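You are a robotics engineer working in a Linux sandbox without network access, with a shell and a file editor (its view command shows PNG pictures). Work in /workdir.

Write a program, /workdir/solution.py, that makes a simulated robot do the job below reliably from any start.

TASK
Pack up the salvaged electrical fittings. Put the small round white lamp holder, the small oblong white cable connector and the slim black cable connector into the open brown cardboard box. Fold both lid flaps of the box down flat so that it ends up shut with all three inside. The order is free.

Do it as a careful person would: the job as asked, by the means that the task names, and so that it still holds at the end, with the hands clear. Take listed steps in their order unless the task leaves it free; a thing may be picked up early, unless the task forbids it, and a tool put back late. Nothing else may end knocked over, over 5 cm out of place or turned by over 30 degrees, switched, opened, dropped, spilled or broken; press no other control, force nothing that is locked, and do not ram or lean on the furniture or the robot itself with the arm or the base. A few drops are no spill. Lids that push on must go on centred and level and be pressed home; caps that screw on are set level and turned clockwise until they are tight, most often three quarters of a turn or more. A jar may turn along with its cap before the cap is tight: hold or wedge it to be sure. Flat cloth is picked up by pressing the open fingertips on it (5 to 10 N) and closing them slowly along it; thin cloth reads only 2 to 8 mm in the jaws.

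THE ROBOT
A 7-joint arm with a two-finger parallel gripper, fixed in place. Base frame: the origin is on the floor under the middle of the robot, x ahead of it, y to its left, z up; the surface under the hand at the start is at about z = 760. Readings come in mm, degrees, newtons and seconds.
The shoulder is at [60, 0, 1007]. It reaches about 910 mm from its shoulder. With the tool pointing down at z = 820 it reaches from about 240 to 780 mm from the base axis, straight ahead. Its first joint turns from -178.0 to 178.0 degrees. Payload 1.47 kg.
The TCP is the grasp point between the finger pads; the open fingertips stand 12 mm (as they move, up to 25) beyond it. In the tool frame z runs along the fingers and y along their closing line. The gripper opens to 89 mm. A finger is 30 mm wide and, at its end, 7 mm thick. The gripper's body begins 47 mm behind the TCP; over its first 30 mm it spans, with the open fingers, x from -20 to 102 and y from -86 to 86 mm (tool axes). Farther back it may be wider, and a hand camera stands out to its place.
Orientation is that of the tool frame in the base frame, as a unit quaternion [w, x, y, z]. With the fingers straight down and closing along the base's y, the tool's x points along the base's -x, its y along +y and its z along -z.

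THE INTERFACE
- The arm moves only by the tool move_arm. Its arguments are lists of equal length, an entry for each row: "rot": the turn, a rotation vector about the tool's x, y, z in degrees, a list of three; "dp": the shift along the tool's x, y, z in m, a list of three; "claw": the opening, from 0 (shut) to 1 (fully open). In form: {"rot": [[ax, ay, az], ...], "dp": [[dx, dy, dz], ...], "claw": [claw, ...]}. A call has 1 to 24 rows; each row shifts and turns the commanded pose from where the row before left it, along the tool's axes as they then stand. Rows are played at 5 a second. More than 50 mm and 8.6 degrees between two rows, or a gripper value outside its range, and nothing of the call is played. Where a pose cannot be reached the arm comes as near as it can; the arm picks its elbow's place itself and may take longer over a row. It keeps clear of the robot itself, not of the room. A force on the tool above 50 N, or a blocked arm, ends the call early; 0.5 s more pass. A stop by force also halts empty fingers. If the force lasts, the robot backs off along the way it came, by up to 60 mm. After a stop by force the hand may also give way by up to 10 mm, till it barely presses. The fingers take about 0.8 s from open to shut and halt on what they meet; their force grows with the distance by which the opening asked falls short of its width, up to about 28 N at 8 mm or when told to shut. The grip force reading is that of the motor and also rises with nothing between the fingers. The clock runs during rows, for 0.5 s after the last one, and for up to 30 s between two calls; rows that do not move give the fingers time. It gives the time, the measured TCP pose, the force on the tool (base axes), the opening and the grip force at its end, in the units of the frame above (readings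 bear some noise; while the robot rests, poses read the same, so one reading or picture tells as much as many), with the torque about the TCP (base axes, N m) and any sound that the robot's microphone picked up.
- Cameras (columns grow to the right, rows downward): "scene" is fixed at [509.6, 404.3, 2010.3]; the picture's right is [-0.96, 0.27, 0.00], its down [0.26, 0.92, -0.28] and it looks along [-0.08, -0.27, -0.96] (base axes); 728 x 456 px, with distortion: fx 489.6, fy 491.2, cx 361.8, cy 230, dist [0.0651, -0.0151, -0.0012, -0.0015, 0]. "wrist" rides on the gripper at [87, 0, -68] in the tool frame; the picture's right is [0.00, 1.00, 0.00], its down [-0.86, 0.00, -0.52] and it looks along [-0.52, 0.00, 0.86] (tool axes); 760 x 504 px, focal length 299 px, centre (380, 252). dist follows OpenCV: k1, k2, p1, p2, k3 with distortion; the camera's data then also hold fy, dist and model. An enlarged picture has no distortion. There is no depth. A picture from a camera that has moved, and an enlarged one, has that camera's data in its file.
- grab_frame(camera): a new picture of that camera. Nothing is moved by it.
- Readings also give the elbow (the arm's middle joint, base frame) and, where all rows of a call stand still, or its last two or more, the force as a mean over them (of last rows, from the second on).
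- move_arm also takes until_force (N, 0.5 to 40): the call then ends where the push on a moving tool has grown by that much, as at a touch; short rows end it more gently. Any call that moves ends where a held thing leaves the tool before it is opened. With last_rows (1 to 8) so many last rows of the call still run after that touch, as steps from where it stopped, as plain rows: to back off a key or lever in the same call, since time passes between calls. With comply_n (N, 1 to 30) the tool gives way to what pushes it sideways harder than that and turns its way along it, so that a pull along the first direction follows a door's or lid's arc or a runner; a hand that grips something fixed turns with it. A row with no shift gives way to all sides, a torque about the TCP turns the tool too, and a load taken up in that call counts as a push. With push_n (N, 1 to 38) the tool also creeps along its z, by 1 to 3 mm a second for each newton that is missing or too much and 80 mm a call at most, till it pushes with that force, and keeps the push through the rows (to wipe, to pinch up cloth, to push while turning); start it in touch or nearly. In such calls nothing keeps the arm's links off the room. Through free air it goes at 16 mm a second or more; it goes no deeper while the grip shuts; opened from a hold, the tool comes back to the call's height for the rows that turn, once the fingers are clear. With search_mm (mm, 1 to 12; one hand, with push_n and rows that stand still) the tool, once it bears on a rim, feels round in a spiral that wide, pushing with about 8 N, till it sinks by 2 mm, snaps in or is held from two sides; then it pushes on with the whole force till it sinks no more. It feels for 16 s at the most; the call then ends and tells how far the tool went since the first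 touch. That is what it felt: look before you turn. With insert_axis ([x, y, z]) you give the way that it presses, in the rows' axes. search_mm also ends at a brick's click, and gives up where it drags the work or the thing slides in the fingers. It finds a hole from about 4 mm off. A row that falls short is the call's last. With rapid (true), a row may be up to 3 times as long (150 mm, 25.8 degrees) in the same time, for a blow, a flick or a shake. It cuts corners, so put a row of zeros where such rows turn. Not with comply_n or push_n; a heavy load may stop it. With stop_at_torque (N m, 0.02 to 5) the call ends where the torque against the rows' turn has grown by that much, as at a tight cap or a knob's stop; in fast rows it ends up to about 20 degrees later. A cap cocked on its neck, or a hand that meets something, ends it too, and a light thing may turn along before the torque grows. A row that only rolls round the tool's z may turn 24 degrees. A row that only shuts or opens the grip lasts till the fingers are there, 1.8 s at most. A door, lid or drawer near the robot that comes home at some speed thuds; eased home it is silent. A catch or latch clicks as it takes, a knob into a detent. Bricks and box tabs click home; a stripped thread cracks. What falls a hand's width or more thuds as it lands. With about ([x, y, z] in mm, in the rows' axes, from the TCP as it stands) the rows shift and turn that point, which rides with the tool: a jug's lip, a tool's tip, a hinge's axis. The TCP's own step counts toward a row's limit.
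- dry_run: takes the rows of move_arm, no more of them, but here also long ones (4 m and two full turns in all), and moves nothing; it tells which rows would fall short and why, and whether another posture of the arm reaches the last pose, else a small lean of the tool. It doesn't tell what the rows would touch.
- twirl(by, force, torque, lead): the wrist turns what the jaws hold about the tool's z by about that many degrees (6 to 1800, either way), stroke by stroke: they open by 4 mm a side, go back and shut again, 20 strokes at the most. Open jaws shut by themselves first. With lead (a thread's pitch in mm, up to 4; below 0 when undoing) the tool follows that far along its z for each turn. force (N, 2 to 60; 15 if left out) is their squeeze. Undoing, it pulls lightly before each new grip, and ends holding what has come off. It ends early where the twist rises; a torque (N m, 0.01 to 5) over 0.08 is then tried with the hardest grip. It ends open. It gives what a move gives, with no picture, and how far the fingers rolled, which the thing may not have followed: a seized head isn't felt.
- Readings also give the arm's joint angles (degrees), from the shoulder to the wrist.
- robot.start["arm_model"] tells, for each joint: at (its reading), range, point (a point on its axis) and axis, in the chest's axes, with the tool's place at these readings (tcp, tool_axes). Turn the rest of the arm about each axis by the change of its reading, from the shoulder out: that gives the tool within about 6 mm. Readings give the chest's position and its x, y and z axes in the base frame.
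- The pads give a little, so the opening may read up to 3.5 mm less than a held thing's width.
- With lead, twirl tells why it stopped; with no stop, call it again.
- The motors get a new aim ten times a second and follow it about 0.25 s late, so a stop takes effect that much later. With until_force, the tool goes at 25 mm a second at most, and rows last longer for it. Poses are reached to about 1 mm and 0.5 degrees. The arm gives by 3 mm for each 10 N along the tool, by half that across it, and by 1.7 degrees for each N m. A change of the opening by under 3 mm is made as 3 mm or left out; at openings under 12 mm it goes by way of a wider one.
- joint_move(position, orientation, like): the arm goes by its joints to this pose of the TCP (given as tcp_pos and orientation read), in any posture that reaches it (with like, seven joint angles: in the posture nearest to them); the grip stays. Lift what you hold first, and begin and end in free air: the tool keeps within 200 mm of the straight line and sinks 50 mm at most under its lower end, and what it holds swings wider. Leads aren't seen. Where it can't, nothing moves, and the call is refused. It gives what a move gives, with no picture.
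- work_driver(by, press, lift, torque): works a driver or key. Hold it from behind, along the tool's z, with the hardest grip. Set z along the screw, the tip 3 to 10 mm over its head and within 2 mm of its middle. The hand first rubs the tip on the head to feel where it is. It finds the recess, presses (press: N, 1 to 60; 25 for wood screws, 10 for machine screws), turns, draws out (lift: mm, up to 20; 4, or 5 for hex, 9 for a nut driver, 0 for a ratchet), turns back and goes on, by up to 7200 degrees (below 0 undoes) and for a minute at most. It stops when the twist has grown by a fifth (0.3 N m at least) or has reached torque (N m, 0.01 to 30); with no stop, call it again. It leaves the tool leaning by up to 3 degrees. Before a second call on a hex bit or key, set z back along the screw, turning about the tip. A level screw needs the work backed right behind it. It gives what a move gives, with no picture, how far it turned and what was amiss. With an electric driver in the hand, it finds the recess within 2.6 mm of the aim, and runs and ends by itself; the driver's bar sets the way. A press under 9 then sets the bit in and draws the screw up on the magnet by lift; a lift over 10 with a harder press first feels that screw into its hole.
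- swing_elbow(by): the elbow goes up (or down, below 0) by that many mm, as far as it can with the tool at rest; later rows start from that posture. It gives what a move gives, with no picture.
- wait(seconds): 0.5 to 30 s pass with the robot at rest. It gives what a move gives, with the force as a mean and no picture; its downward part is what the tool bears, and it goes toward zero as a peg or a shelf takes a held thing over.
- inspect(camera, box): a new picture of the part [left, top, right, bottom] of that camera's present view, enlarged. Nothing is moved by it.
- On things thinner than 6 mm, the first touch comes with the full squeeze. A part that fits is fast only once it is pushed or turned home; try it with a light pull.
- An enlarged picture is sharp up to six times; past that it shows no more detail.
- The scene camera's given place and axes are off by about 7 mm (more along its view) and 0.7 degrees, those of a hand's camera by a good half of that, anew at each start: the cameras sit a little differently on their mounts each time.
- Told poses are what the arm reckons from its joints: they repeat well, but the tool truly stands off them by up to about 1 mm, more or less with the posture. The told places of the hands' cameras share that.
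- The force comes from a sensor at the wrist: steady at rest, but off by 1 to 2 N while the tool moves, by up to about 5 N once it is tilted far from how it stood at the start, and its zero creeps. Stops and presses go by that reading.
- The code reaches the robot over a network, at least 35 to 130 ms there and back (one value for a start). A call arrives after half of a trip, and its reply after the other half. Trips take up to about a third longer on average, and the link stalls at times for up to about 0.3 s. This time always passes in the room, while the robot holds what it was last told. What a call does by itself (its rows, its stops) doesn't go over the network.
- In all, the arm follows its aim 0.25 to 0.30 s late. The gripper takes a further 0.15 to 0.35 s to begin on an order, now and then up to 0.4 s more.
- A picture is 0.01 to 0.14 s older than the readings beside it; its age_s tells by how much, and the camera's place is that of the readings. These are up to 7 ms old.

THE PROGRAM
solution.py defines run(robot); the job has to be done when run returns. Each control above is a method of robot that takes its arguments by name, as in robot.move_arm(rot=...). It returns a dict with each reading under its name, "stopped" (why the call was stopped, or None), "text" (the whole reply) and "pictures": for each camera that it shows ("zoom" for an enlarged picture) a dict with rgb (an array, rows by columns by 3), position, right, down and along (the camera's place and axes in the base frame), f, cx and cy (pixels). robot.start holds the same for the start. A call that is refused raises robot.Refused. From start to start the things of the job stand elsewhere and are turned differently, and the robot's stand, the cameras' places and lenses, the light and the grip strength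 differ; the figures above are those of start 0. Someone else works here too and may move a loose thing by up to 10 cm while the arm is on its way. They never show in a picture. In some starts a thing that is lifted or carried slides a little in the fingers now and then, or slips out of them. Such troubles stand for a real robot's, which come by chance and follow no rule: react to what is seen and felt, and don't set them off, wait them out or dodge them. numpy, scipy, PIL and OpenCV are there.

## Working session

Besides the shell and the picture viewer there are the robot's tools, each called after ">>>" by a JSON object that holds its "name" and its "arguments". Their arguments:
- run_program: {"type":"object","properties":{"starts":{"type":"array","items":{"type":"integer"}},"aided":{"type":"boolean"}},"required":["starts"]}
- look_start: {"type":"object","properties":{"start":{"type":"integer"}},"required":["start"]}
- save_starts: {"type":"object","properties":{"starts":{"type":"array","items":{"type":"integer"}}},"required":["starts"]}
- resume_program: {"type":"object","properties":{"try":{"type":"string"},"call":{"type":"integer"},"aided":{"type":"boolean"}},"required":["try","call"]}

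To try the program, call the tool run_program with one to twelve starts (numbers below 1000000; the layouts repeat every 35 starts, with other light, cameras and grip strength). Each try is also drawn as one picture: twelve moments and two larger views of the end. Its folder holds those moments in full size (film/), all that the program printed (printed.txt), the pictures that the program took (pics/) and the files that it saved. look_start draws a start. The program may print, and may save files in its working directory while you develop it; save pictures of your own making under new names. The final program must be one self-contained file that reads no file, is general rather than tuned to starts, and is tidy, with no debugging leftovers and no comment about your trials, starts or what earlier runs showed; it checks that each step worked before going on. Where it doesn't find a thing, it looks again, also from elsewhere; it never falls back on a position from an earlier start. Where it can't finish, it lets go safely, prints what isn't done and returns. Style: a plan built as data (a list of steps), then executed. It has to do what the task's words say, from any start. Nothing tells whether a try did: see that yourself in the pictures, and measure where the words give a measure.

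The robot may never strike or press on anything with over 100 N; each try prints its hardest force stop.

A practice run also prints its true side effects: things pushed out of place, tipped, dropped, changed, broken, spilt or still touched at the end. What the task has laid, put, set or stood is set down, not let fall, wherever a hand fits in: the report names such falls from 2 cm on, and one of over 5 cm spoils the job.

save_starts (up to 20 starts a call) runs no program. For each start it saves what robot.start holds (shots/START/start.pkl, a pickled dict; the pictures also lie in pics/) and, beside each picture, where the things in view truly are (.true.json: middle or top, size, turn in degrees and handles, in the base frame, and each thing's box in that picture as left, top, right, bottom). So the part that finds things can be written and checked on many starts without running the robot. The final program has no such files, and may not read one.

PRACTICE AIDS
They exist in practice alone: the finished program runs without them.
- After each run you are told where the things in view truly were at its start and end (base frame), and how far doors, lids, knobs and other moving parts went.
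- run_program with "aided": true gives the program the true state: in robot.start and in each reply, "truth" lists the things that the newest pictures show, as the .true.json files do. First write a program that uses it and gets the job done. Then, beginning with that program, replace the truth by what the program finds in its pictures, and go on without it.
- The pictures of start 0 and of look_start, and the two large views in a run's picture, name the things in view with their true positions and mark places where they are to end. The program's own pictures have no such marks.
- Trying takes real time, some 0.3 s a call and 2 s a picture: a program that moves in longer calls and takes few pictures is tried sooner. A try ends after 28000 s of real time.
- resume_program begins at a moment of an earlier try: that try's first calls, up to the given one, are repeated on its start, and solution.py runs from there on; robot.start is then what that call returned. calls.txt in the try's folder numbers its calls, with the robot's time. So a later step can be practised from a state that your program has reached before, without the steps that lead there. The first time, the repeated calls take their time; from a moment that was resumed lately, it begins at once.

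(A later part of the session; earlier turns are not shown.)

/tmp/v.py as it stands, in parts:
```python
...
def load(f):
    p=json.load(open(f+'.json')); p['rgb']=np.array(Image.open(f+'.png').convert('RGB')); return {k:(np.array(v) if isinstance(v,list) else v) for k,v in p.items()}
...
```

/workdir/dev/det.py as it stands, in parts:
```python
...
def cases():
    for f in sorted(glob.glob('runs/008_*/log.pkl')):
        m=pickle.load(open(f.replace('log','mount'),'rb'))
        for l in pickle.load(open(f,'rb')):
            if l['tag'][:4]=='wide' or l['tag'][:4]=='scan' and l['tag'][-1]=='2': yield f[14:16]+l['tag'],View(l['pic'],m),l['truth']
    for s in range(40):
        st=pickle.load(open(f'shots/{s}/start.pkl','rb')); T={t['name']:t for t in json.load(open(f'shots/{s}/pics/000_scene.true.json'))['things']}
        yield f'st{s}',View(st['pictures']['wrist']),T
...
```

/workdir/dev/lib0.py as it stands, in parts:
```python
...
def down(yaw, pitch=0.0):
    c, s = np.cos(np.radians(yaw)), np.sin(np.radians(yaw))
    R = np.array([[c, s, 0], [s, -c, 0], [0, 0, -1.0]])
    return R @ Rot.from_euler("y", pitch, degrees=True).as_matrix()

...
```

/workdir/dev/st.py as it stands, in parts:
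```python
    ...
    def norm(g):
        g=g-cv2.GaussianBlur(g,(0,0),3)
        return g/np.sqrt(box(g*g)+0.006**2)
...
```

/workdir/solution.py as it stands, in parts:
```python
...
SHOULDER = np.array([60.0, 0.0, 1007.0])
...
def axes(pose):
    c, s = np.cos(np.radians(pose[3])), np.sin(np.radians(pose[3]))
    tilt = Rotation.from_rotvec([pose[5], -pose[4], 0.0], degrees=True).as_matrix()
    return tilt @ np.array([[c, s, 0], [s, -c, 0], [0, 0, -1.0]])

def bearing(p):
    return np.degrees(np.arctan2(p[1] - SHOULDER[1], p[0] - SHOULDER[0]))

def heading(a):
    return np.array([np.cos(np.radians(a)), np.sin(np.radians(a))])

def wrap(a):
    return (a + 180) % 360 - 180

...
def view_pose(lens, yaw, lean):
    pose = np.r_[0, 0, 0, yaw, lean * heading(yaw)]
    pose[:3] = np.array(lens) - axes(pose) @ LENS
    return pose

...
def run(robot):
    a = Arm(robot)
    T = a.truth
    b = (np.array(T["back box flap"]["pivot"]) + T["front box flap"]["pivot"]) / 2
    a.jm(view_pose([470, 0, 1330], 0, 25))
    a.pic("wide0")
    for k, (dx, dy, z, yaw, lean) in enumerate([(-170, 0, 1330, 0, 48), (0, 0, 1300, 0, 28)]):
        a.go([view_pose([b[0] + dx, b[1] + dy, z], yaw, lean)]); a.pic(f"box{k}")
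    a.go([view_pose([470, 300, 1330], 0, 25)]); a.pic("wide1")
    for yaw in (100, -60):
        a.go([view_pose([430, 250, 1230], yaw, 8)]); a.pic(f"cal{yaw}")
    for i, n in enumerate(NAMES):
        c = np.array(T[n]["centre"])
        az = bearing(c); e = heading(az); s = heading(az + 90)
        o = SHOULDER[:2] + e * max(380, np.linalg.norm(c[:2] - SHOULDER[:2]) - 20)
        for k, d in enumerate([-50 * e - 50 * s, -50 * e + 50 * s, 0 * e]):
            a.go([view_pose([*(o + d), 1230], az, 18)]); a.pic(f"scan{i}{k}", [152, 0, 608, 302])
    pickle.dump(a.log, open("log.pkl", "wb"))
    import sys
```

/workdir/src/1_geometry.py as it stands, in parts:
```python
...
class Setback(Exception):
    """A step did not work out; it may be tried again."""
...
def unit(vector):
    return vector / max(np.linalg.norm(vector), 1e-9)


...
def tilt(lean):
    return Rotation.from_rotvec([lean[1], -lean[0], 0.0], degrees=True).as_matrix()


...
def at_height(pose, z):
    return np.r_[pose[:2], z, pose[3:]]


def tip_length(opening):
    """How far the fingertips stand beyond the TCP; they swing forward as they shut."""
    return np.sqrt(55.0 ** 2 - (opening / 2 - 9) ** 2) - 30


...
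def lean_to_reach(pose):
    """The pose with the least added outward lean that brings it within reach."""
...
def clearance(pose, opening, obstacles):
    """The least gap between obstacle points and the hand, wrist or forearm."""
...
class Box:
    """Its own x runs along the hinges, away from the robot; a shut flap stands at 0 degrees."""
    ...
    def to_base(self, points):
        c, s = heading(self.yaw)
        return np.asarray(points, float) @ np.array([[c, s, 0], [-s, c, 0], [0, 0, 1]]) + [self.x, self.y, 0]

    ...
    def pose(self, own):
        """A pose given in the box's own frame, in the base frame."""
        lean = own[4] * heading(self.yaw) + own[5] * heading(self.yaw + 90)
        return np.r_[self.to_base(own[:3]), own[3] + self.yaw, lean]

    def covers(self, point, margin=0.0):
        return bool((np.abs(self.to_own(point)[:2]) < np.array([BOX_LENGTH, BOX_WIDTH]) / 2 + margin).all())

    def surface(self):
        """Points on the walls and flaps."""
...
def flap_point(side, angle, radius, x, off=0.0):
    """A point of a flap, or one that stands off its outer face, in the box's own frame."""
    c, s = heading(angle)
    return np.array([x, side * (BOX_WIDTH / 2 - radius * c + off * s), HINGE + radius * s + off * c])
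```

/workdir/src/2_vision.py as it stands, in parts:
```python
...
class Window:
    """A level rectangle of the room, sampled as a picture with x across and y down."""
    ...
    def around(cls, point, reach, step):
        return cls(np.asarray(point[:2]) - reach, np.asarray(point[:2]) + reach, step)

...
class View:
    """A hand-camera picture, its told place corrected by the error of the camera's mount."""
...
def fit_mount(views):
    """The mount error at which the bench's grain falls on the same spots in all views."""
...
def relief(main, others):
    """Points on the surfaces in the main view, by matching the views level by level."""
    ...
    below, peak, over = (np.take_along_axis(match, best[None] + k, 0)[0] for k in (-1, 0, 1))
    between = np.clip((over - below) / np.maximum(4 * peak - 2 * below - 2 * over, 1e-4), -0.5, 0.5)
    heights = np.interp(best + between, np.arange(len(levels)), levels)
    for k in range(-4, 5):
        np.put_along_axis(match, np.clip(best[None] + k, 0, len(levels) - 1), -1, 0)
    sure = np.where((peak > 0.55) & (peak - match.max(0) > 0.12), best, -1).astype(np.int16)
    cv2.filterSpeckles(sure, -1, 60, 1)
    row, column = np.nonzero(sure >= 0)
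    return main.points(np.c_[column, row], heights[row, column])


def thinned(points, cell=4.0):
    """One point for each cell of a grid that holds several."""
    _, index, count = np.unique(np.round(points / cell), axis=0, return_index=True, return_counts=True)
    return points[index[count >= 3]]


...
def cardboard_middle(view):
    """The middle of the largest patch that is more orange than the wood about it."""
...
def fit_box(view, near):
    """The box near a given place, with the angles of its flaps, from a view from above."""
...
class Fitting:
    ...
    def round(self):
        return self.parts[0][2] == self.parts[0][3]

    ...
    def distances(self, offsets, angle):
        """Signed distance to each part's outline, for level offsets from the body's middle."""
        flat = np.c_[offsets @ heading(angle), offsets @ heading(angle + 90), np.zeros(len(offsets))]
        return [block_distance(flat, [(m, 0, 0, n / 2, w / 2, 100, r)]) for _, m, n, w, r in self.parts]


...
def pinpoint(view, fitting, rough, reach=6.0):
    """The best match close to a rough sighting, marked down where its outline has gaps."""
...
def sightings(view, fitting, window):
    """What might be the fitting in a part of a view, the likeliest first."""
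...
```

View /workdir/viz/log1.png

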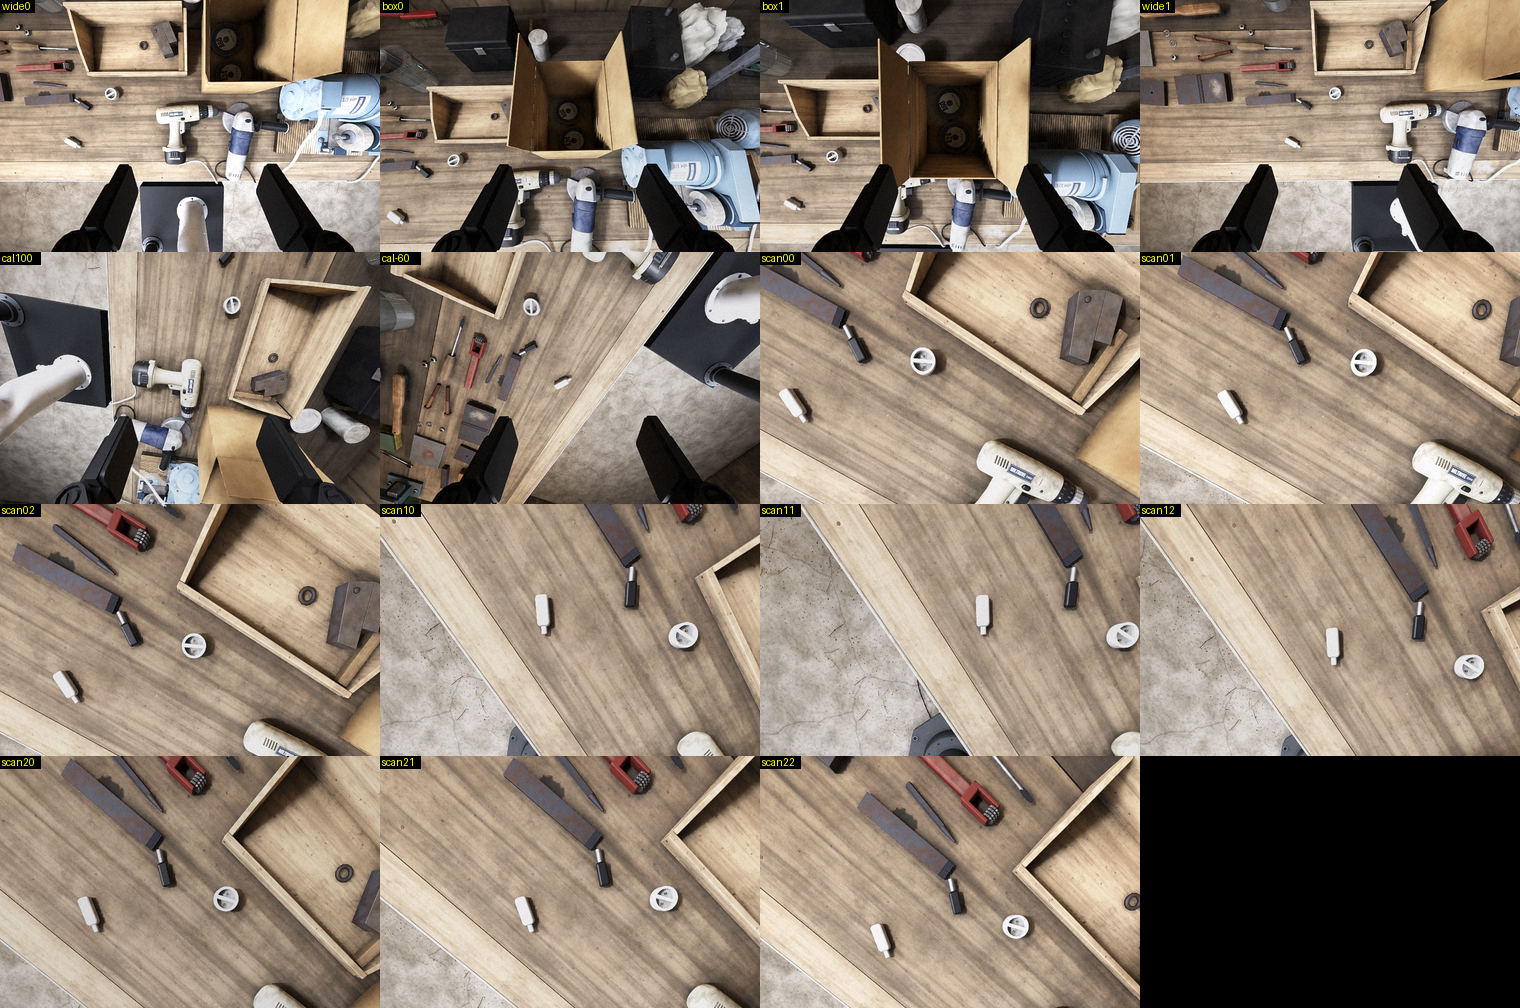

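```bash
cd /workdir; cat > /tmp/spots.py <<'E'
import time
exec(open('src/1_geometry.py').read())
def gap(box,own,opening,S):
    g=30
    for z in (788,830,880,930,980,1030):
        p=lean_to_reach(box.pose(np.r_[own[:2],z,own[2],0,0]))
        g=min(g,clearance(p,opening,S))
        if g<0: break
    return g
boxes=[Box(x,y,0,{1:100,-1:100}) for x,y in ((660,-180),(710,-180),(660,-80),(710,-80))]
Ss=[b.surface() for b in boxes]
t=time.time()
for opening in (34,53):
  for yaw in (0,30,45,60,90,135,150,-45,-135):
    print('opening',opening,'yaw',yaw)
    for y in (15,0,-15,-30):
        print('  y%4d'%y,' '.join('%3d'%max(-1,min(gap(b,np.array([x,y,yaw]),opening,S) for b,S in zip(boxes,Ss))) for x in range(-75,76,15)))
print(time.time()-t)
E
python3 /tmp/spots.py
```

```text
opening 34 yaw 0
  y  15  -1  -1  -1  -1  -1  -1  -1  -1  -1  -1  -1
  y   0  -1   3   3   4   4   5   1  -1  -1  -1  -1
  y -15  -1   4  11  11  11  11   1  -1  -1  -1  -1
  y -30  -1  -1  -1  -1  -1  -1  -1  -1  -1  -1  -1
opening 34 yaw 30
  y  15  -1  -1  -1  -1  -1  -1  -1  -1  -1  -1  -1
  y   0  -1   3   3   4   4   5   5  -1  -1  -1  -1
  y -15  -1   4  12  17  17  18  10  -1  -1  -1  -1
  y -30  -1   3   4   4   3   3   3  -1  -1  -1  -1
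opening 34 yaw 45
  y  15  -1  -1  -1  -1  -1  -1  -1  -1  -1  -1  -1
  y   0  -1   3   3   4   4   5   5   6  -1  -1  -1
  y -15  -1   4  12  17  17  18  18  10  -1  -1  -1
  y -30  -1   4   8   8   8   8   8   8  -1  -1  -1
opening 34 yaw 60
  y  15  -1  -1  -1  -1  -1  -1  -1  -1  -1  -1  -1
  y   0  -1  -1  -1  -1  -1  -1  -1  -1  -1  -1  -1
  y -15  -1   4   9   9   9   9   9   9   7   0  -1
  y -30  -1   4   6   6   6   6   6   7   6   0  -1
opening 34 yaw 90
  y  15  -1  -1  -1  -1  -1  -1  -1  -1  -1  -1  -1
  y   0  -1  -1  -1  -1  -1  -1  -1  -1  -1  -1  -1
  y -15  -1  -1   0   0   0   0   0   0  -1  -1  -1
  y -30  -1  -1   7   7   7   7   7   7   7  -1  -1
opening 34 yaw 135
  y  15  -1  -1  -1  -1  -1  -1  -1  -1  -1  -1  -1
  y   0  -1  -1  -1   4   4   5   5   6   5   0  -1
  y -15  -1  -1  -1  10  17  18  18  19  17   9  -1
  y -30  -1  -1  -1   8   8   8   8   8   8   8  -1
opening 34 yaw 150
  y  15  -1  -1  -1  -1  -1  -1  -1  -1  -1  -1  -1
  y   0  -1  -1  -1  -1   4   5   5   6   5   0  -1
  y -15  -1  -1  -1  -1  10  18  18  18  17   7  -1
  y -30  -1  -1  -1  -1   3   3   3   4   4   3  -1
opening 34 yaw -45
  y  15  -1  -1  -1  -1  -1  -1  -1  -1  -1  -1  -1
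  y   0  -1   3   3   4   4   5   5   6  -1  -1  -1
  y -15  -1  -1  -1  -1  -1  -1  -1  -1  -1  -1  -1
  y -30  -1  -1  -1  -1  -1  -1  -1  -1  -1  -1  -1
opening 34 yaw -135
  y  15  -1  -1  -1  -1  -1  -1  -1  -1  -1  -1  -1
  y   0  -1  -1  -1   4   4   5   5   6   5   0  -1
  y -15  -1  -1  -1  -1  -1  -1  -1  -1  -1  -1  -1
  y -30  -1  -1  -1  -1  -1  -1  -1  -1  -1  -1  -1
opening 53 yaw 0
  y  15  -1  -1  -1  -1  -1  -1  -1  -1  -1  -1  -1
  y   0  -1   3   3   4   4   5   1  -1  -1  -1  -1
  y -15  -1   3   3   3   4   4   1  -1  -1  -1  -1
  y -30  -1  -1  -1  -1  -1  -1  -1  -1  -1  -1  -1
opening 53 yaw 30
  y  15  -1  -1  -1  -1  -1  -1  -1  -1  -1  -1  -1
  y   0  -1   3   3   4   4   5   5  -1  -1  -1  -1
  y -15  -1   4  12  12  12  12  10  -1  -1  -1  -1
  y -30  -1  -1  -1  -1  -1  -1  -1  -1  -1  -1  -1
opening 53 yaw 45
  y  15  -1  -1  -1  -1  -1  -1  -1  -1  -1  -1  -1
  y   0  -1   3   3   4   4   5   5   6  -1  -1  -1
  y -15  -1   4  12  17  17  18  18  10  -1  -1  -1
  y -30  -1   4   7   8   8   8   7   7  -1  -1  -1
opening 53 yaw 60
  y  15  -1  -1  -1  -1  -1  -1  -1  -1  -1  -1  -1
  y   0  -1  -1  -1  -1  -1  -1  -1  -1  -1  -1  -1
  y -15  -1  -1   9   9   9   9   9   9   7   0  -1
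  y -30  -1  -1   6   6   6   6   6   7   6  -1  -1
opening 53 yaw 90
  y  15  -1  -1  -1  -1  -1  -1  -1  -1  -1  -1  -1
  y   0  -1  -1  -1  -1  -1  -1  -1  -1  -1  -1  -1
  y -15  -1  -1   0   0   0   0   0   0  -1  -1  -1
  y -30  -1  -1   4   7   7   7   7   7   4  -1  -1
opening 53 yaw 135
  y  15  -1  -1  -1  -1  -1  -1  -1  -1  -1  -1  -1
  y   0  -1  -1  -1   4   4   5   5   6   5   0  -1
  y -15  -1  -1  -1  10  17  18  18  19  17   9  -1
  y -30  -1  -1  -1   7   7   8   8   8   7   7  -1
opening 53 yaw 150
  y  15  -1  -1  -1  -1  -1  -1  -1  -1  -1  -1  -1
  y   0  -1  -1  -1  -1   4   5   5   6   5   0  -1
  y -15  -1  -1  -1  -1  10  12  12  12  12   7  -1
  y -30  -1  -1  -1  -1  -1  -1  -1  -1  -1  -1  -1
opening 53 yaw -45
  y  15  -1  -1  -1  -1  -1  -1  -1  -1  -1  -1  -1
  y   0  -1   3   3   4   4   5   5   6  -1  -1  -1
  y -15  -1  -1  -1  -1  -1  -1  -1  -1  -1  -1  -1
  y -30  -1  -1  -1  -1  -1  -1  -1  -1  -1  -1  -1
opening 53 yaw -135
  y  15  -1  -1  -1  -1  -1  -1  -1  -1  -1  -1  -1
  y   0  -1  -1  -1   4   4   5   5   6   5   0  -1
  y -15  -1  -1  -1  -1  -1  -1  -1  -1  -1  -1  -1
  y -30  -1  -1  -1  -1  -1  -1  -1  -1  -1  -1  -1
16.660228729248047
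```

```bash
cd /workdir; cat > src/3_arm.py <<'E'


# ---------------------------------------------------------------- moving the arm

CRUISE = BENCH + 385                   # the TCP's height for passing over upright flaps with a load
ROW_TURN = 7.5
MAX_ROWS = 24
TOUCH = 5.0


def shaft(pose, top=CRUISE):
    """The poses straight above a pose, from the top down to it."""
    heights = np.linspace(top, pose[2], 2 + int(abs(top - pose[2]) / 35))
    return [lean_to_reach(at_height(pose, z)) for z in heights]


def subdivided(start, way, stride):
    poses = [start]
    for goal in way:
        change = goal - poses[-1]
        count = max(np.linalg.norm(change[:3]) / stride, np.linalg.norm(change[3:]) / ROW_TURN)
        poses += list(np.linspace(poses[-1], goal, int(count) + 2)[1:])
    return poses


class Arm:
    def __init__(self, robot):
        self.robot = robot
        self.reading = robot.start
        self.claw = 1.0

    @property
    def opening(self):
        return self.reading["gripper_width"]

    @property
    def pose(self):
        w, x, y, z = self.reading["orientation"]
        frame = Rotation.from_quat([x, y, z, w]).as_matrix()
        lean = unit(frame[:2, 2]) * np.degrees(np.arccos(np.clip(-frame[2, 2], -1, 1)))
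        level = tilt(lean).T @ frame
        tcp = self.reading["tcp_pos"]
        yaw = wrap(np.degrees(np.arctan2(level[1, 0], level[0, 0])), bearing(tcp) - self.reading["joint angles"][6])
        return np.r_[tcp, yaw, lean]

    def move(self, way, stride=40.0, **options):
        """Follow a way of poses; tells whether something stopped the arm."""
        poses = subdivided(self.pose, way, stride)
        rows = [(Rotation.from_matrix(axes(a).T @ axes(b)).as_rotvec(degrees=True).tolist(),
                 (axes(a).T @ (b - a)[:3] / 1000).tolist()) for a, b in zip(poses, poses[1:])]
        for first in range(0, len(rows), MAX_ROWS):
            rot, dp = zip(*rows[first:first + MAX_ROWS])
            self.reading = self.robot.move_arm(rot=list(rot), dp=list(dp), claw=[self.claw] * len(dp), **options)
            if self.reading["stopped"]:
                return True
            if np.linalg.norm(self.pose[:3] - poses[first + len(dp)][:3]) > 12:
                raise Setback("the arm does not reach where it should")
        return False

    def feel(self, way, stride=40.0):
        """Follow a way slowly, as far as the first touch; tells whether there was one."""
        return self.move(way, stride, until_force=TOUCH)

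    def go(self, way):
        if self.move(way):
            raise Setback(f"the arm was stopped: {self.reading['stopped']}")

    def rise(self):
        if self.pose[2] < CRUISE - 10:
            self.go(shaft(self.pose)[-2::-1])

    def travel(self, goal):
        """Go to a pose at or above cruising height, over everything on the bench."""
        self.rise()
        self.go([lean_to_reach(pose) for pose in subdivided(self.pose, [goal], 36.0)[1:]])

    def grip(self, opening):
        self.claw = float(np.clip(opening / FULL_OPENING, 0, 1))
        self.reading = self.robot.move_arm(rot=[[0, 0, 0]] * 3, dp=[[0, 0, 0]] * 3, claw=[self.claw] * 3)

    def raise_elbow(self):
        try:
            self.reading = self.robot.swing_elbow(by=150)
        except self.robot.Refused:
            pass

    def unfold(self, pose):
        """Go to a pose in the plain elbow-up posture that the clearances are reckoned for."""
        x, y, z, w = Rotation.from_matrix(axes(pose)).as_quat().tolist()
        try:
            self.reading = self.robot.joint_move(position=pose[:3].tolist(), orientation=[w, x, y, z],
                                                 like=[float(bearing(pose)), 0, 0, 90, 0, 100, 0])
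        except self.robot.Refused:
            self.travel(pose)
            self.raise_elbow()

    def wide_picture(self):
        return self.robot.grab_frame(camera="wrist")["pictures"]["wrist"]

    def close_picture(self):
        return self.robot.inspect(camera="wrist", box=ZOOM_BOX)["pictures"]["zoom"]
E
cat > src/4_grasp.py <<'E'


# ---------------------------------------------------------------- choosing a grasp

TIP_GAP = 3.0                          # between the fingertips and the ground under a fitting
PAD_GIVE = 3.5


@dataclass
class Grasp:
    pose: np.ndarray
    opening: float
    width: float
    cost: float


def pinch_pose(place, ground, yaw, lean, width):
    """The pose with the pads about a place and the fingers' lowest corner just off the ground."""
    pose = np.r_[place, ground + tip_length(width), yaw, lean * heading(yaw)]
    corners = np.array(list(product((-16, 16), (-width / 2 - 7, width / 2 + 7), [tip_length(width)])))
    for _ in range(2):
        pose = lean_to_reach(pose)
        pose[:2] = place - (tip_length(width) - 8) * axes(pose)[:2, 2]
        pose[2] = ground + TIP_GAP - (corners @ axes(pose)[2]).min()
    return pose


def grasps(fitting, sighting):
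    """The ways to take a fitting, each with a cost for how awkward it is."""
    if fitting.round:
        holds = [(0.0, yaw, fitting.width, 0.0) for yaw in range(0, 360, 15)]
    else:
        back, front = fitting.ends
        holds = [(shift, sighting.angle + turn, fitting.width, abs(shift - 3) / 2)
                 for shift, turn in product((3, -5, 9), (0, 180))]
        holds += [((back + front) / 2, sighting.angle + turn, front - back, 25.0) for turn in (90, 270)]
    outward = bearing(sighting.place)
    for (shift, yaw, width, cost), lean, margin in product(holds, (0, -10, 10, -20, 20, -30, 30), (24, 12)):
        yaw = wrap(yaw, outward)
        if abs(yaw - outward) <= ROLL_RANGE:
            pose = pinch_pose(sighting.place + shift * heading(sighting.angle), sighting.ground, yaw, lean, width)
            askew = abs(pose[4:] @ heading(yaw + 90))
            cost += abs(lean) / 4 + askew + (24 - margin) / 4 + abs(yaw - outward) / 90
            yield Grasp(pose, min(width + margin, FULL_OPENING), width, cost)


def safest(candidates, obstacles):
    """The grasp that is best by its cost and by the room about the hand on its way down."""
    best, least = None, np.inf
    for grasp in sorted(candidates, key=lambda each: each.cost):
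        gap = 15.0
        for pose in shaft(grasp.pose)[::-1]:
            gap = min(gap, clearance(pose, grasp.opening, obstacles))
            cost = grasp.cost + (15 - gap) ** 2 / 6
            if cost >= least:
                break
        else:
            best, least = grasp, cost
            best.gap = gap
    return best
E
cat > src/5_job.py <<'E'


# ---------------------------------------------------------------- the steps of the job

SURVEY = [((470, 0, 1330), 0, 25), ((470, 300, 1330), 0, 25), ((430, 250, 1230), 100, 8), ((430, 250, 1230), -60, 8)]
LOOKOUTS = [[(450, 130, 1330), (450, 420, 1330)], [(560, 280, 1300), (450, -200, 1330), (380, 40, 1250)]]
SCAN_HEIGHT = BENCH + 470


class Job:
    def __init__(self, robot):
        self.arm = Arm(robot)
        self.mount = np.zeros(6)
        self.box = None

    def look(self, pose):
        self.arm.travel(pose)
        return View(self.arm.close_picture(), self.mount)

    def survey(self):
        poses = [view_pose(*place) for place in SURVEY]
        self.arm.unfold(poses[0])
        views = []
        for pose in poses:
            self.arm.travel(pose)
            views.append(View(self.arm.wide_picture(), self.mount, CLEAR_ROWS))
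        self.mount = fit_mount(views)
        self.box = Box(*cardboard_middle(views[0]), 0.0, {})
        self.look_at_box()

    def look_at_box(self):
        view = self.look(view_pose([self.box.x - 60, self.box.y, HINGE + 400], 0, 25))
        self.box = fit_box(view, cardboard_middle(view))
        note("box", np.round([self.box.x, self.box.y, self.box.yaw, self.box.support], 2), self.box.flaps)
        return view

    def scan(self, fitting, lead):
        """Look at a lead from three places; gives the fitting's sighting and the surfaces about it."""
        yaw = bearing(lead.place)
        out, across = heading(yaw), heading(yaw + 90)
        middle = SHOULDER[:2] + out * max(380, np.linalg.norm(lead.place - SHOULDER[:2]) - 20)
        *others, main = (self.look(view_pose([*middle + shift, SCAN_HEIGHT], yaw, 18))
                         for shift in (-50 * (out + across), -50 * (out - across), 0))
        points = thinned(relief(main, others))
        found = sightings(main, fitting, Window.around(lead.place, 160.0, 1.5))
        for each in found:
            body = fitting.distances(points[:, :2] - each.place, each.angle)[0]
            top, ring = points[body < 0, 2], points[(body > 6) & (body < 25), 2]
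            note("  seen", np.round([each.score, *each.place, each.angle], 2),
                 np.round(np.percentile(top, [50, 80]) - BENCH) if len(top) else None, len(top),
                 np.round(np.percentile(ring, [25, 50]) - BENCH) if len(ring) else None, len(ring))
            if len(top) and -10 < np.percentile(top, 80) - BENCH - fitting.height < 22:
                return each, points
        return None, points

    def find(self, fitting):
        tried = []
        for lookouts in LOOKOUTS:
            leads = [lead for lens in lookouts
                     for lead in sightings(self.look(view_pose(lens, 0, 18)), fitting, WORK_AREA)
                     if lead.score > 0.3 and not self.box.covers([*lead.place, 0])]
            note("leads", [np.round([each.score, *each.place], 2).tolist() for each in sorted(leads, key=lambda each: -each.score)[:4]])
            for lead in sorted(leads, key=lambda each: -each.score):
                if all(np.linalg.norm(lead.place - place) > 40 for place in tried):
                    tried.append(lead.place)
                    sighting, points = self.scan(fitting, lead)
                    if sighting and sighting.score > 0.5:
                        return sighting, points
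        raise Setback(f"the {fitting.name} is nowhere to be seen")

    def pick_up(self, fitting):
        arm = self.arm
        sighting, points = self.find(fitting)
        apart = np.min(fitting.distances(points[:, :2] - sighting.place, sighting.angle), axis=0) > 5
        obstacles = np.vstack([points[apart & (points[:, 2] > sighting.ground + 5)], self.box.surface()])
        grasp = safest(grasps(fitting, sighting), obstacles)
        note("grasp", np.round(grasp.pose, 1), grasp.opening, round(grasp.cost, 1), round(grasp.gap, 1))
        hover = at_height(grasp.pose, grasp.pose[2] + 105)
        arm.grip(grasp.opening)
        arm.travel(shaft(hover)[0])
        arm.raise_elbow()
        arm.go(shaft(hover))
        again = pinpoint(View(arm.close_picture(), self.mount), fitting, sighting, 8.0)
        note("again", np.round([again.score, *(again.place - sighting.place), again.angle - sighting.angle], 2))
        if again.score < 0.3:
            raise Setback(f"the {fitting.name} is no longer there")
        if arm.feel(shaft(grasp.pose, hover[2])):
            raise Setback("the fingers met something")
        arm.grip(0)
        note("grip", arm.opening, np.round(arm.pose - grasp.pose, 1))
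        if abs(arm.opening - grasp.width) > 6:
            raise Setback("the grasp missed")
        arm.rise()
        return grasp

    def pack(self, fitting, spot):
        arm = self.arm
        grasp = self.pick_up(fitting)
        self.look_at_box()
        low = self.box.pose(np.r_[spot[:2], grasp.pose[2] + FLOOR - BENCH - 4, spot[2], 0, 0])
        arm.travel(shaft(low)[0])
        arm.raise_elbow()
        near = at_height(low, low[2] + 22)
        if arm.feel(shaft(near)):
            raise Setback("the hand met something in the box")
        touched = arm.feel(shaft(low, near[2]), 2.0)
        note("down", touched, np.round(arm.pose - low, 1), arm.opening, arm.reading["ft_force"], arm.reading["elbow"])
        arm.grip(grasp.width + 10)
        arm.go(shaft(low)[-2::-1])
        self.look_at_box()

    def fold(self, side):
        arm = self.arm
        self.look_at_box()

        def tip_at(angle, off):
            tip = self.box.to_base(flap_point(side, angle, 65, -60, off))
            pose = lean_to_reach(np.r_[tip + tip_length(0) * UP, self.box.yaw, 0, 0])
            return np.r_[tip - tip_length(0) * axes(pose)[:, 2], pose[3:]]

        arc = [tip_at(angle, 9) for angle in np.linspace(self.box.flaps[side] + 25, 5, 16)]
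        arm.grip(0)
        arm.travel(shaft(arc[0])[0])
        if arm.feel(shaft(arc[0])) or arm.feel(arc):
            raise Setback("the flap resists")
        touched = arm.feel([tip_at(0, -4)], 1.5)
        note("fold", touched, np.round(arm.pose, 1), arm.reading["ft_force"])
        arm.rise()

    def recover(self):
        self.arm.grip(self.arm.opening + 10)
        self.arm.rise()


PLAN = [
    ("survey the bench", Job.survey, ()),
    ("put the white cable connector in the box", Job.pack, (WHITE_CONNECTOR, (-44, -18, 45))),
    ("put the black cable connector in the box", Job.pack, (BLACK_CONNECTOR, (4, -18, 45))),
    ("put the lamp holder in the box", Job.pack, (LAMP_HOLDER, (52, -18, 135))),
    ("fold the left flap down", Job.fold, (LEFT,)),
    ("fold the right flap down", Job.fold, (RIGHT,)),
    ("see that the box is shut", Job.look_at_box, ()),
]


def run(robot):
    job = Job(robot)
    for number, (title, step, arguments) in enumerate(PLAN):
        for _ in range(4):
            try:
                step(job, *arguments)
                break
            except Setback as setback:
                print(f"Setback ({title}): {setback}")
                job.recover()
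        else:
            print("Not done:", "; ".join(title for title, *_ in PLAN[number:]))
            return
    print("Done.")
E
cat > dev/tail.py <<'E'


# ================================================================ development only
import pickle, traceback
LOG, LINES = [], []


def note(*a):
    LINES.append(" ".join(str(x) for x in a))


class Spy:
    def __init__(self, robot):
        self.robot, self.start, self.Refused, self.n, self.truth, self.last = robot, robot.start, robot.Refused, 0, {}, robot.start
        self.see(robot.start)

    def see(self, r):
        for t in r.get("truth") or []:
            old = self.truth.get(t["name"])
            if "centre" in t:
                if old and "size" in t and np.linalg.norm(np.subtract(old["centre"], t["centre"])) > 3:
                    note("      TRUTH", t["name"], old["centre"], "->", t["centre"], t.get("yaw"), t.get("tilt"))
                self.truth[t["name"]] = t

    def __getattr__(self, name):
        def call(**kw):
            self.n += 1
            try:
                r = getattr(self.robot, name)(**kw)
            except self.Refused as e:
                note("    #%d" % self.n, name, "REFUSED", e)
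                raise
            self.see(r)
            if "tcp_pos" in r:
                self.last = r
                extra = {k: v for k, v in r.items() if k not in ("t", "tcp_pos", "ft_force", "torque", "gripper_width", "grasp_force", "joint angles", "stopped", "pictures", "text", "orientation", "elbow", "chest position", "chest axes", "truth", "joints allow a turn about the tool's z of", "mean force")}
                note("    #%d" % self.n, name, len(kw.get("dp", [])), "F" if "until_force" in kw else "", r["t"], r["tcp_pos"], "w", r["gripper_width"], "f", r["ft_force"],
                     "J", [round(j) for j in r["joint angles"]], r["stopped"] or "", extra or "")
            else:
                pic = dict(list(r["pictures"].values())[0])
                pic["rgb"] = cv2.imencode(".png", np.ascontiguousarray(pic["rgb"]))[1]
                LOG.append(dict(n=self.n, pic=pic, truth=dict(self.truth), tcp=self.last["tcp_pos"], width=self.last["gripper_width"], mount=JOBS[-1].mount.copy()))
                note("    #%d" % self.n, name, "pic", len(LOG) - 1)
            return r
        return call


JOBS = []
_run, _init, _print = run, Job.__init__, print


def _spy_init(self, robot):
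    _init(self, robot)
    JOBS.append(self)


Job.__init__ = _spy_init


def print(*a):
    note(*a)
    _print(*a)


def run(robot):
    try:
        _run(Spy(robot))
    except Exception:
        print(traceback.format_exc())
    pickle.dump(LOG, open("log.pkl", "wb"))
    open("trace.txt", "w").write("\n".join(LINES) + "\n")
E
cat > build.sh <<'E'
#!/bin/bash
cd /workdir
if [ "$1" = dev ]; then cat src/*.py dev/tail.py > solution.py
else cat src/*.py | grep -v '^ *note(' > solution.py; fi
python3 -c "import ast;ast.parse(open('solution.py').read())" && wc -l solution.py
E
chmod +x build.sh; ./build.sh dev
python3 - <<'E'
import pickle,time,glob
exec(open('/workdir/solution.py').read())
for f in sorted(glob.glob('runs/008_*/log.pkl')):
    L={l['tag']:l for l in pickle.load(open(f,'rb'))}; m=pickle.load(open(f.replace('log','mount'),'rb'))
    T=L['wide0']['truth']; box=Box(*(np.array(T['back box flap']['pivot'][:2])-[0,95]),0,{1:100,-1:100})
    for i,F in enumerate((LAMP_HOLDER,WHITE_CONNECTOR,BLACK_CONNECTOR)):
        t=time.time()
        V=[View(L[f'scan{i}{k}']['pic'],m) for k in range(3)]
        P=thinned(relief(V[2],V[:2])); c=np.array(L[f'scan{i}2']['truth'][F.name]['centre'])
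        S=sightings(V[2],F,Window.around(c,160.,1.5)); t1=time.time()
        out=[]
        for e in S[:3]:
            body=F.distances(P[:,:2]-e.place,e.angle)[0]; top,ring=P[body<0,2],P[(body>6)&(body<25),2]
            out.append('%.2f d%d top %s n%d ring %s n%d'%(e.score,np.linalg.norm(e.place-c[:2]),np.round(np.percentile(top,[50,80])-BENCH) if len(top) else None,len(top),np.round(np.percentile(ring,[25,50])-BENCH) if len(ring) else None,len(ring)))
        s=S[0]; apart=np.min(F.distances(P[:,:2]-s.place,s.angle),axis=0)>5
        ob=np.vstack([P[apart&(P[:,2]>765)],box.surface()]); g=safest(grasps(F,s),ob)
        print(f[9:16],F.name[:11],len(P),' | '.join(out),'\n     grasp',np.round(g.pose).tolist(),g.opening,round(g.cost,1),round(g.gap,1),'t',round(t1-t,1),round(time.time()-t1,1))
E
```

```text
923 solution.py
start1/ white lamp  13500 0.94 d1 top [22. 23.] n112 ring [-2. -1.] n293 
     grasp [532.0, 290.0, 787.0, -30.0, 0.0, 0.0] 65 0.7 15.0 t 0.8 1.3
start1/ white cable 11106 0.85 d5 top [14. 15.] n54 ring [1. 2.] n301 
     grasp [350.0, 452.0, 788.0, 60.0, 0.0, 0.0] 46 0.0 6.1 t 0.7 0.2
start1/ black cable 13035 0.56 d12 top [10. 11.] n53 ring [-3. -2.] n296 | 0.33 d45 top [3. 5.] n49 ring [-3. -2.] n275 | 0.27 d146 top [5. 6.] n40 ring [-3. -1.] n179 
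     grasp [495.0, 402.0, 792.0, 57.0, -11.0, -17.0] 42 5.2 8.0 t 1.4 0.4
start13 white lamp  13608 0.92 d2 top [19. 22.] n125 ring [-3. -2.] n284 | 0.23 d160 top [49. 54.] n26 ring [-1. 34.] n159 | 0.22 d145 top [55. 57.] n66 ring [30. 43.] n209 
     grasp [540.0, 102.0, 787.0, 15.0, 0.0, 0.0] 65 0.0 15.0 t 0.6 1.2
start13 white cable 12267 0.88 d7 top [ 4. 10.] n59 ring [-5. -4.] n266 | 0.38 d163 top [50. 58.] n35 ring [-4. -2.] n255 | 0.30 d196 top [-4. -4.] n49 ring [-5. -4.] n167 
     grasp [405.0, 262.0, 788.0, -45.0, 0.0, 0.0] 46 0.9 15.0 t 1.1 0.3
start13 black cable 13905 0.81 d8 top [ 7. 10.] n47 ring [-2. -1.] n244 | 0.19 d161 top [12. 14.] n58 ring [8. 9.] n236 | 0.13 d119 top [-0.  2.] n50 ring [-1. -0.] n266 
     grasp [554.0, 245.0, 790.0, 102.0, 2.0, -10.0] 30 6.3 12.9 t 1.1 0.4
start15 white lamp  14726 0.95 d2 top [19. 22.] n128 ring [-0.  1.] n321 | 0.18 d159 top [ 3. 14.] n102 ring [-1.  1.] n280 
     grasp [534.0, 367.0, 789.0, 105.0, 3.0, -10.0] 65 3.3 7.9 t 0.7 1.6
start15 white cable 13462 0.83 d4 top [11. 14.] n67 ring [-0.  1.] n269 | 0.14 d183 top [22. 24.] n55 ring [0. 2.] n325 
     grasp [443.0, 504.0, 788.0, -3.0, 0.0, 0.0] 46 0.6 4.4 t 0.9 0.8
start15 black cable 14541 0.61 d9 top [ 9. 10.] n47 ring [-3. -2.] n250 | 0.30 d84 top [4. 5.] n51 ring [-3. -2.] n291 | 0.26 d157 top [2. 4.] n50 ring [-4. -1.] n166 
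     grasp [595.0, 447.0, 788.0, 12.0, 0.0, 0.0] 30 3.3 5.9 t 1.3 1.3
start18 white lamp  11962 0.93 d0 top [20. 22.] n147 ring [-2. -1.] n257 | 0.22 d110 top [54. 58.] n61 ring [26. 43.] n231 | 0.20 d128 top None n0 ring [-1.  2.] n87 
     grasp [542.0, 5.0, 789.0, -15.0, 10.0, -3.0] 65 2.7 10.8 t 0.7 1.4
start18 white cable 12824 0.80 d7 top [12. 15.] n60 ring [-0.  1.] n277 
     grasp [426.0, 286.0, 788.0, 36.0, 0.0, 0.0] 46 0.0 5.9 t 0.7 0.2
start18 black cable 14591 0.78 d11 top [10. 12.] n40 ring [0. 1.] n274 | 0.27 d126 top [3. 8.] n56 ring [1. 1.] n275 | 0.21 d93 top [7. 9.] n43 ring [-1.  1.] n183 
     grasp [442.0, 502.0, 788.0, 90.0, 0.0, 0.0] 42 0.4 15.0 t 0.9 0.8
start6/ white lamp  14325 0.93 d0 top [21. 23.] n120 ring [-0.  1.] n283 | 0.20 d113 top [32. 62.] n45 ring [2. 7.] n280 | 0.15 d192 top [51. 62.] n63 ring [1. 2.] n145 
     grasp [475.0, 213.0, 792.0, -15.0, 29.0, -8.0] 65 8.0 12.1 t 0.7 0.9
start6/ white cable 11321 0.87 d6 top [12. 14.] n45 ring [-0.  1.] n253 | 0.20 d181 top [1. 1.] n40 ring [-0.  1.] n186 
     grasp [405.0, 406.0, 788.0, 87.0, 0.0, 0.0] 46 0.4 6.0 t 0.7 0.3
start6/ black cable 14009 0.61 d11 top [12. 13.] n47 ring [-0.  1.] n294 | 0.24 d157 top [14. 15.] n62 ring [10. 10.] n301 | 0.14 d92 top [18. 23.] n44 ring [1. 2.] n272 
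     grasp [552.0, 215.0, 788.0, 57.0, 0.0, 0.0] 42 0.4 5.8 t 1.3 0.5
```

```bash
cd /workdir; python3 - <<'E'
import re
s=open('src/2_vision.py').read()
s=s.replace('''    return main.points(np.c_[column, row], heights[row, column])
''','''    points = main.points(np.c_[column, row], heights[row, column])
    on_bench = np.abs(points[:, 2] - BENCH) < 8
    if on_bench.any():
        points[:, 2] -= np.median(points[on_bench, 2]) - BENCH
    return points
''')
open('src/2_vision.py','w').write(s)
s=open('src/5_job.py').read()
s=s.replace("axis=0) > 5\n","axis=0) > 9\n")
open('src/5_job.py','w').write(s)
E
./build.sh dev
```

```text
927 solution.py
```

>>> {"name": "run_program", "arguments": {"starts": [0], "aided": true}}

```text
start 0: the program ran to its end; ended at 264 s after 123 calls; force stops 0; side effects: none; picture: runs/009_start0/film.png
truly, at the start (base frame, mm): white lamp holder middle [544.0, 278.0, 772.0], turned 43.0 degrees; white cable connector middle [370.0, 318.0, 769.0], turned -126.0 degrees; black cable connector middle [390.0, 485.0, 767.0], turned 66.0 degrees; back box flap middle [660.0, -76.0, 1025.0], turned to 100.0 degrees (shut 0.0, open 150.0); front box flap middle [660.0, -284.0, 1025.0], turned to 100.0 degrees (shut 0.0, open 150.0)
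truly, at the end (base frame, mm): white lamp holder middle [715.0, -198.0, 782.0], turned 148.0 degrees; cardboard box top [660.0, -180.0, 764.0], turned 0.0 degrees; white cable connector middle [614.0, -197.0, 779.0], turned -37.0 degrees; black cable connector middle [671.0, -191.0, 777.0], turned 45.0 degrees; back box flap middle [660.0, -131.0, 981.0], turned to -0.0 degrees (shut 0.0, open 150.0); front box flap middle [660.0, -229.0, 981.0], turned to -0.0 degrees (shut 0.0, open 150.0); cardboard box middle [660.0, -180.0, 869.0], turned 0.0 degrees
truly, parts that move: back box flap turns from 0 (shut) to 150 (open) degrees: 100 at the start, -0 to 100 on the way, -0 at the end; front box flap turns from 0 (shut) to 150 (open) degrees: 100 at the start, -0 to 100.1 on the way, -0 at the end; drill direction switch slides from 0 (shut) to 5 (open) mm: 0 at the start, 0 to 0 on the way, 0 at the end; drill trigger slides from 0 (shut) to 8 (open) mm: -0 at the start, -0 to -0 on the way, -0 at the end; spindle lock button slides from 0 (shut) to 3 (open) mm: -0 at the start, -0 to -0 on the way, -0 at the end; drill torque collar turns from 0 (shut) to 120 (open) degrees: 0 at the start, 0 to 0 on the way, 0 at the end; bench grinder switch turns from 0 (shut) to 60 (open) degrees: 0 at the start, 0 to 0 on the way, 0 at the end; drill chuck turns from 0 (shut) to 360 (open) degrees: 0 at the start, 0 to 0 on the way, 0 at the end
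Setback (see that the box is shut): no cardboard in sight
Setback (see that the box is shut): no cardboard in sight
Setback (see that the box is shut): no cardboard in sight
Setback (see that the box is shut): no cardboard in sight
Not done: see that the box is shut
```

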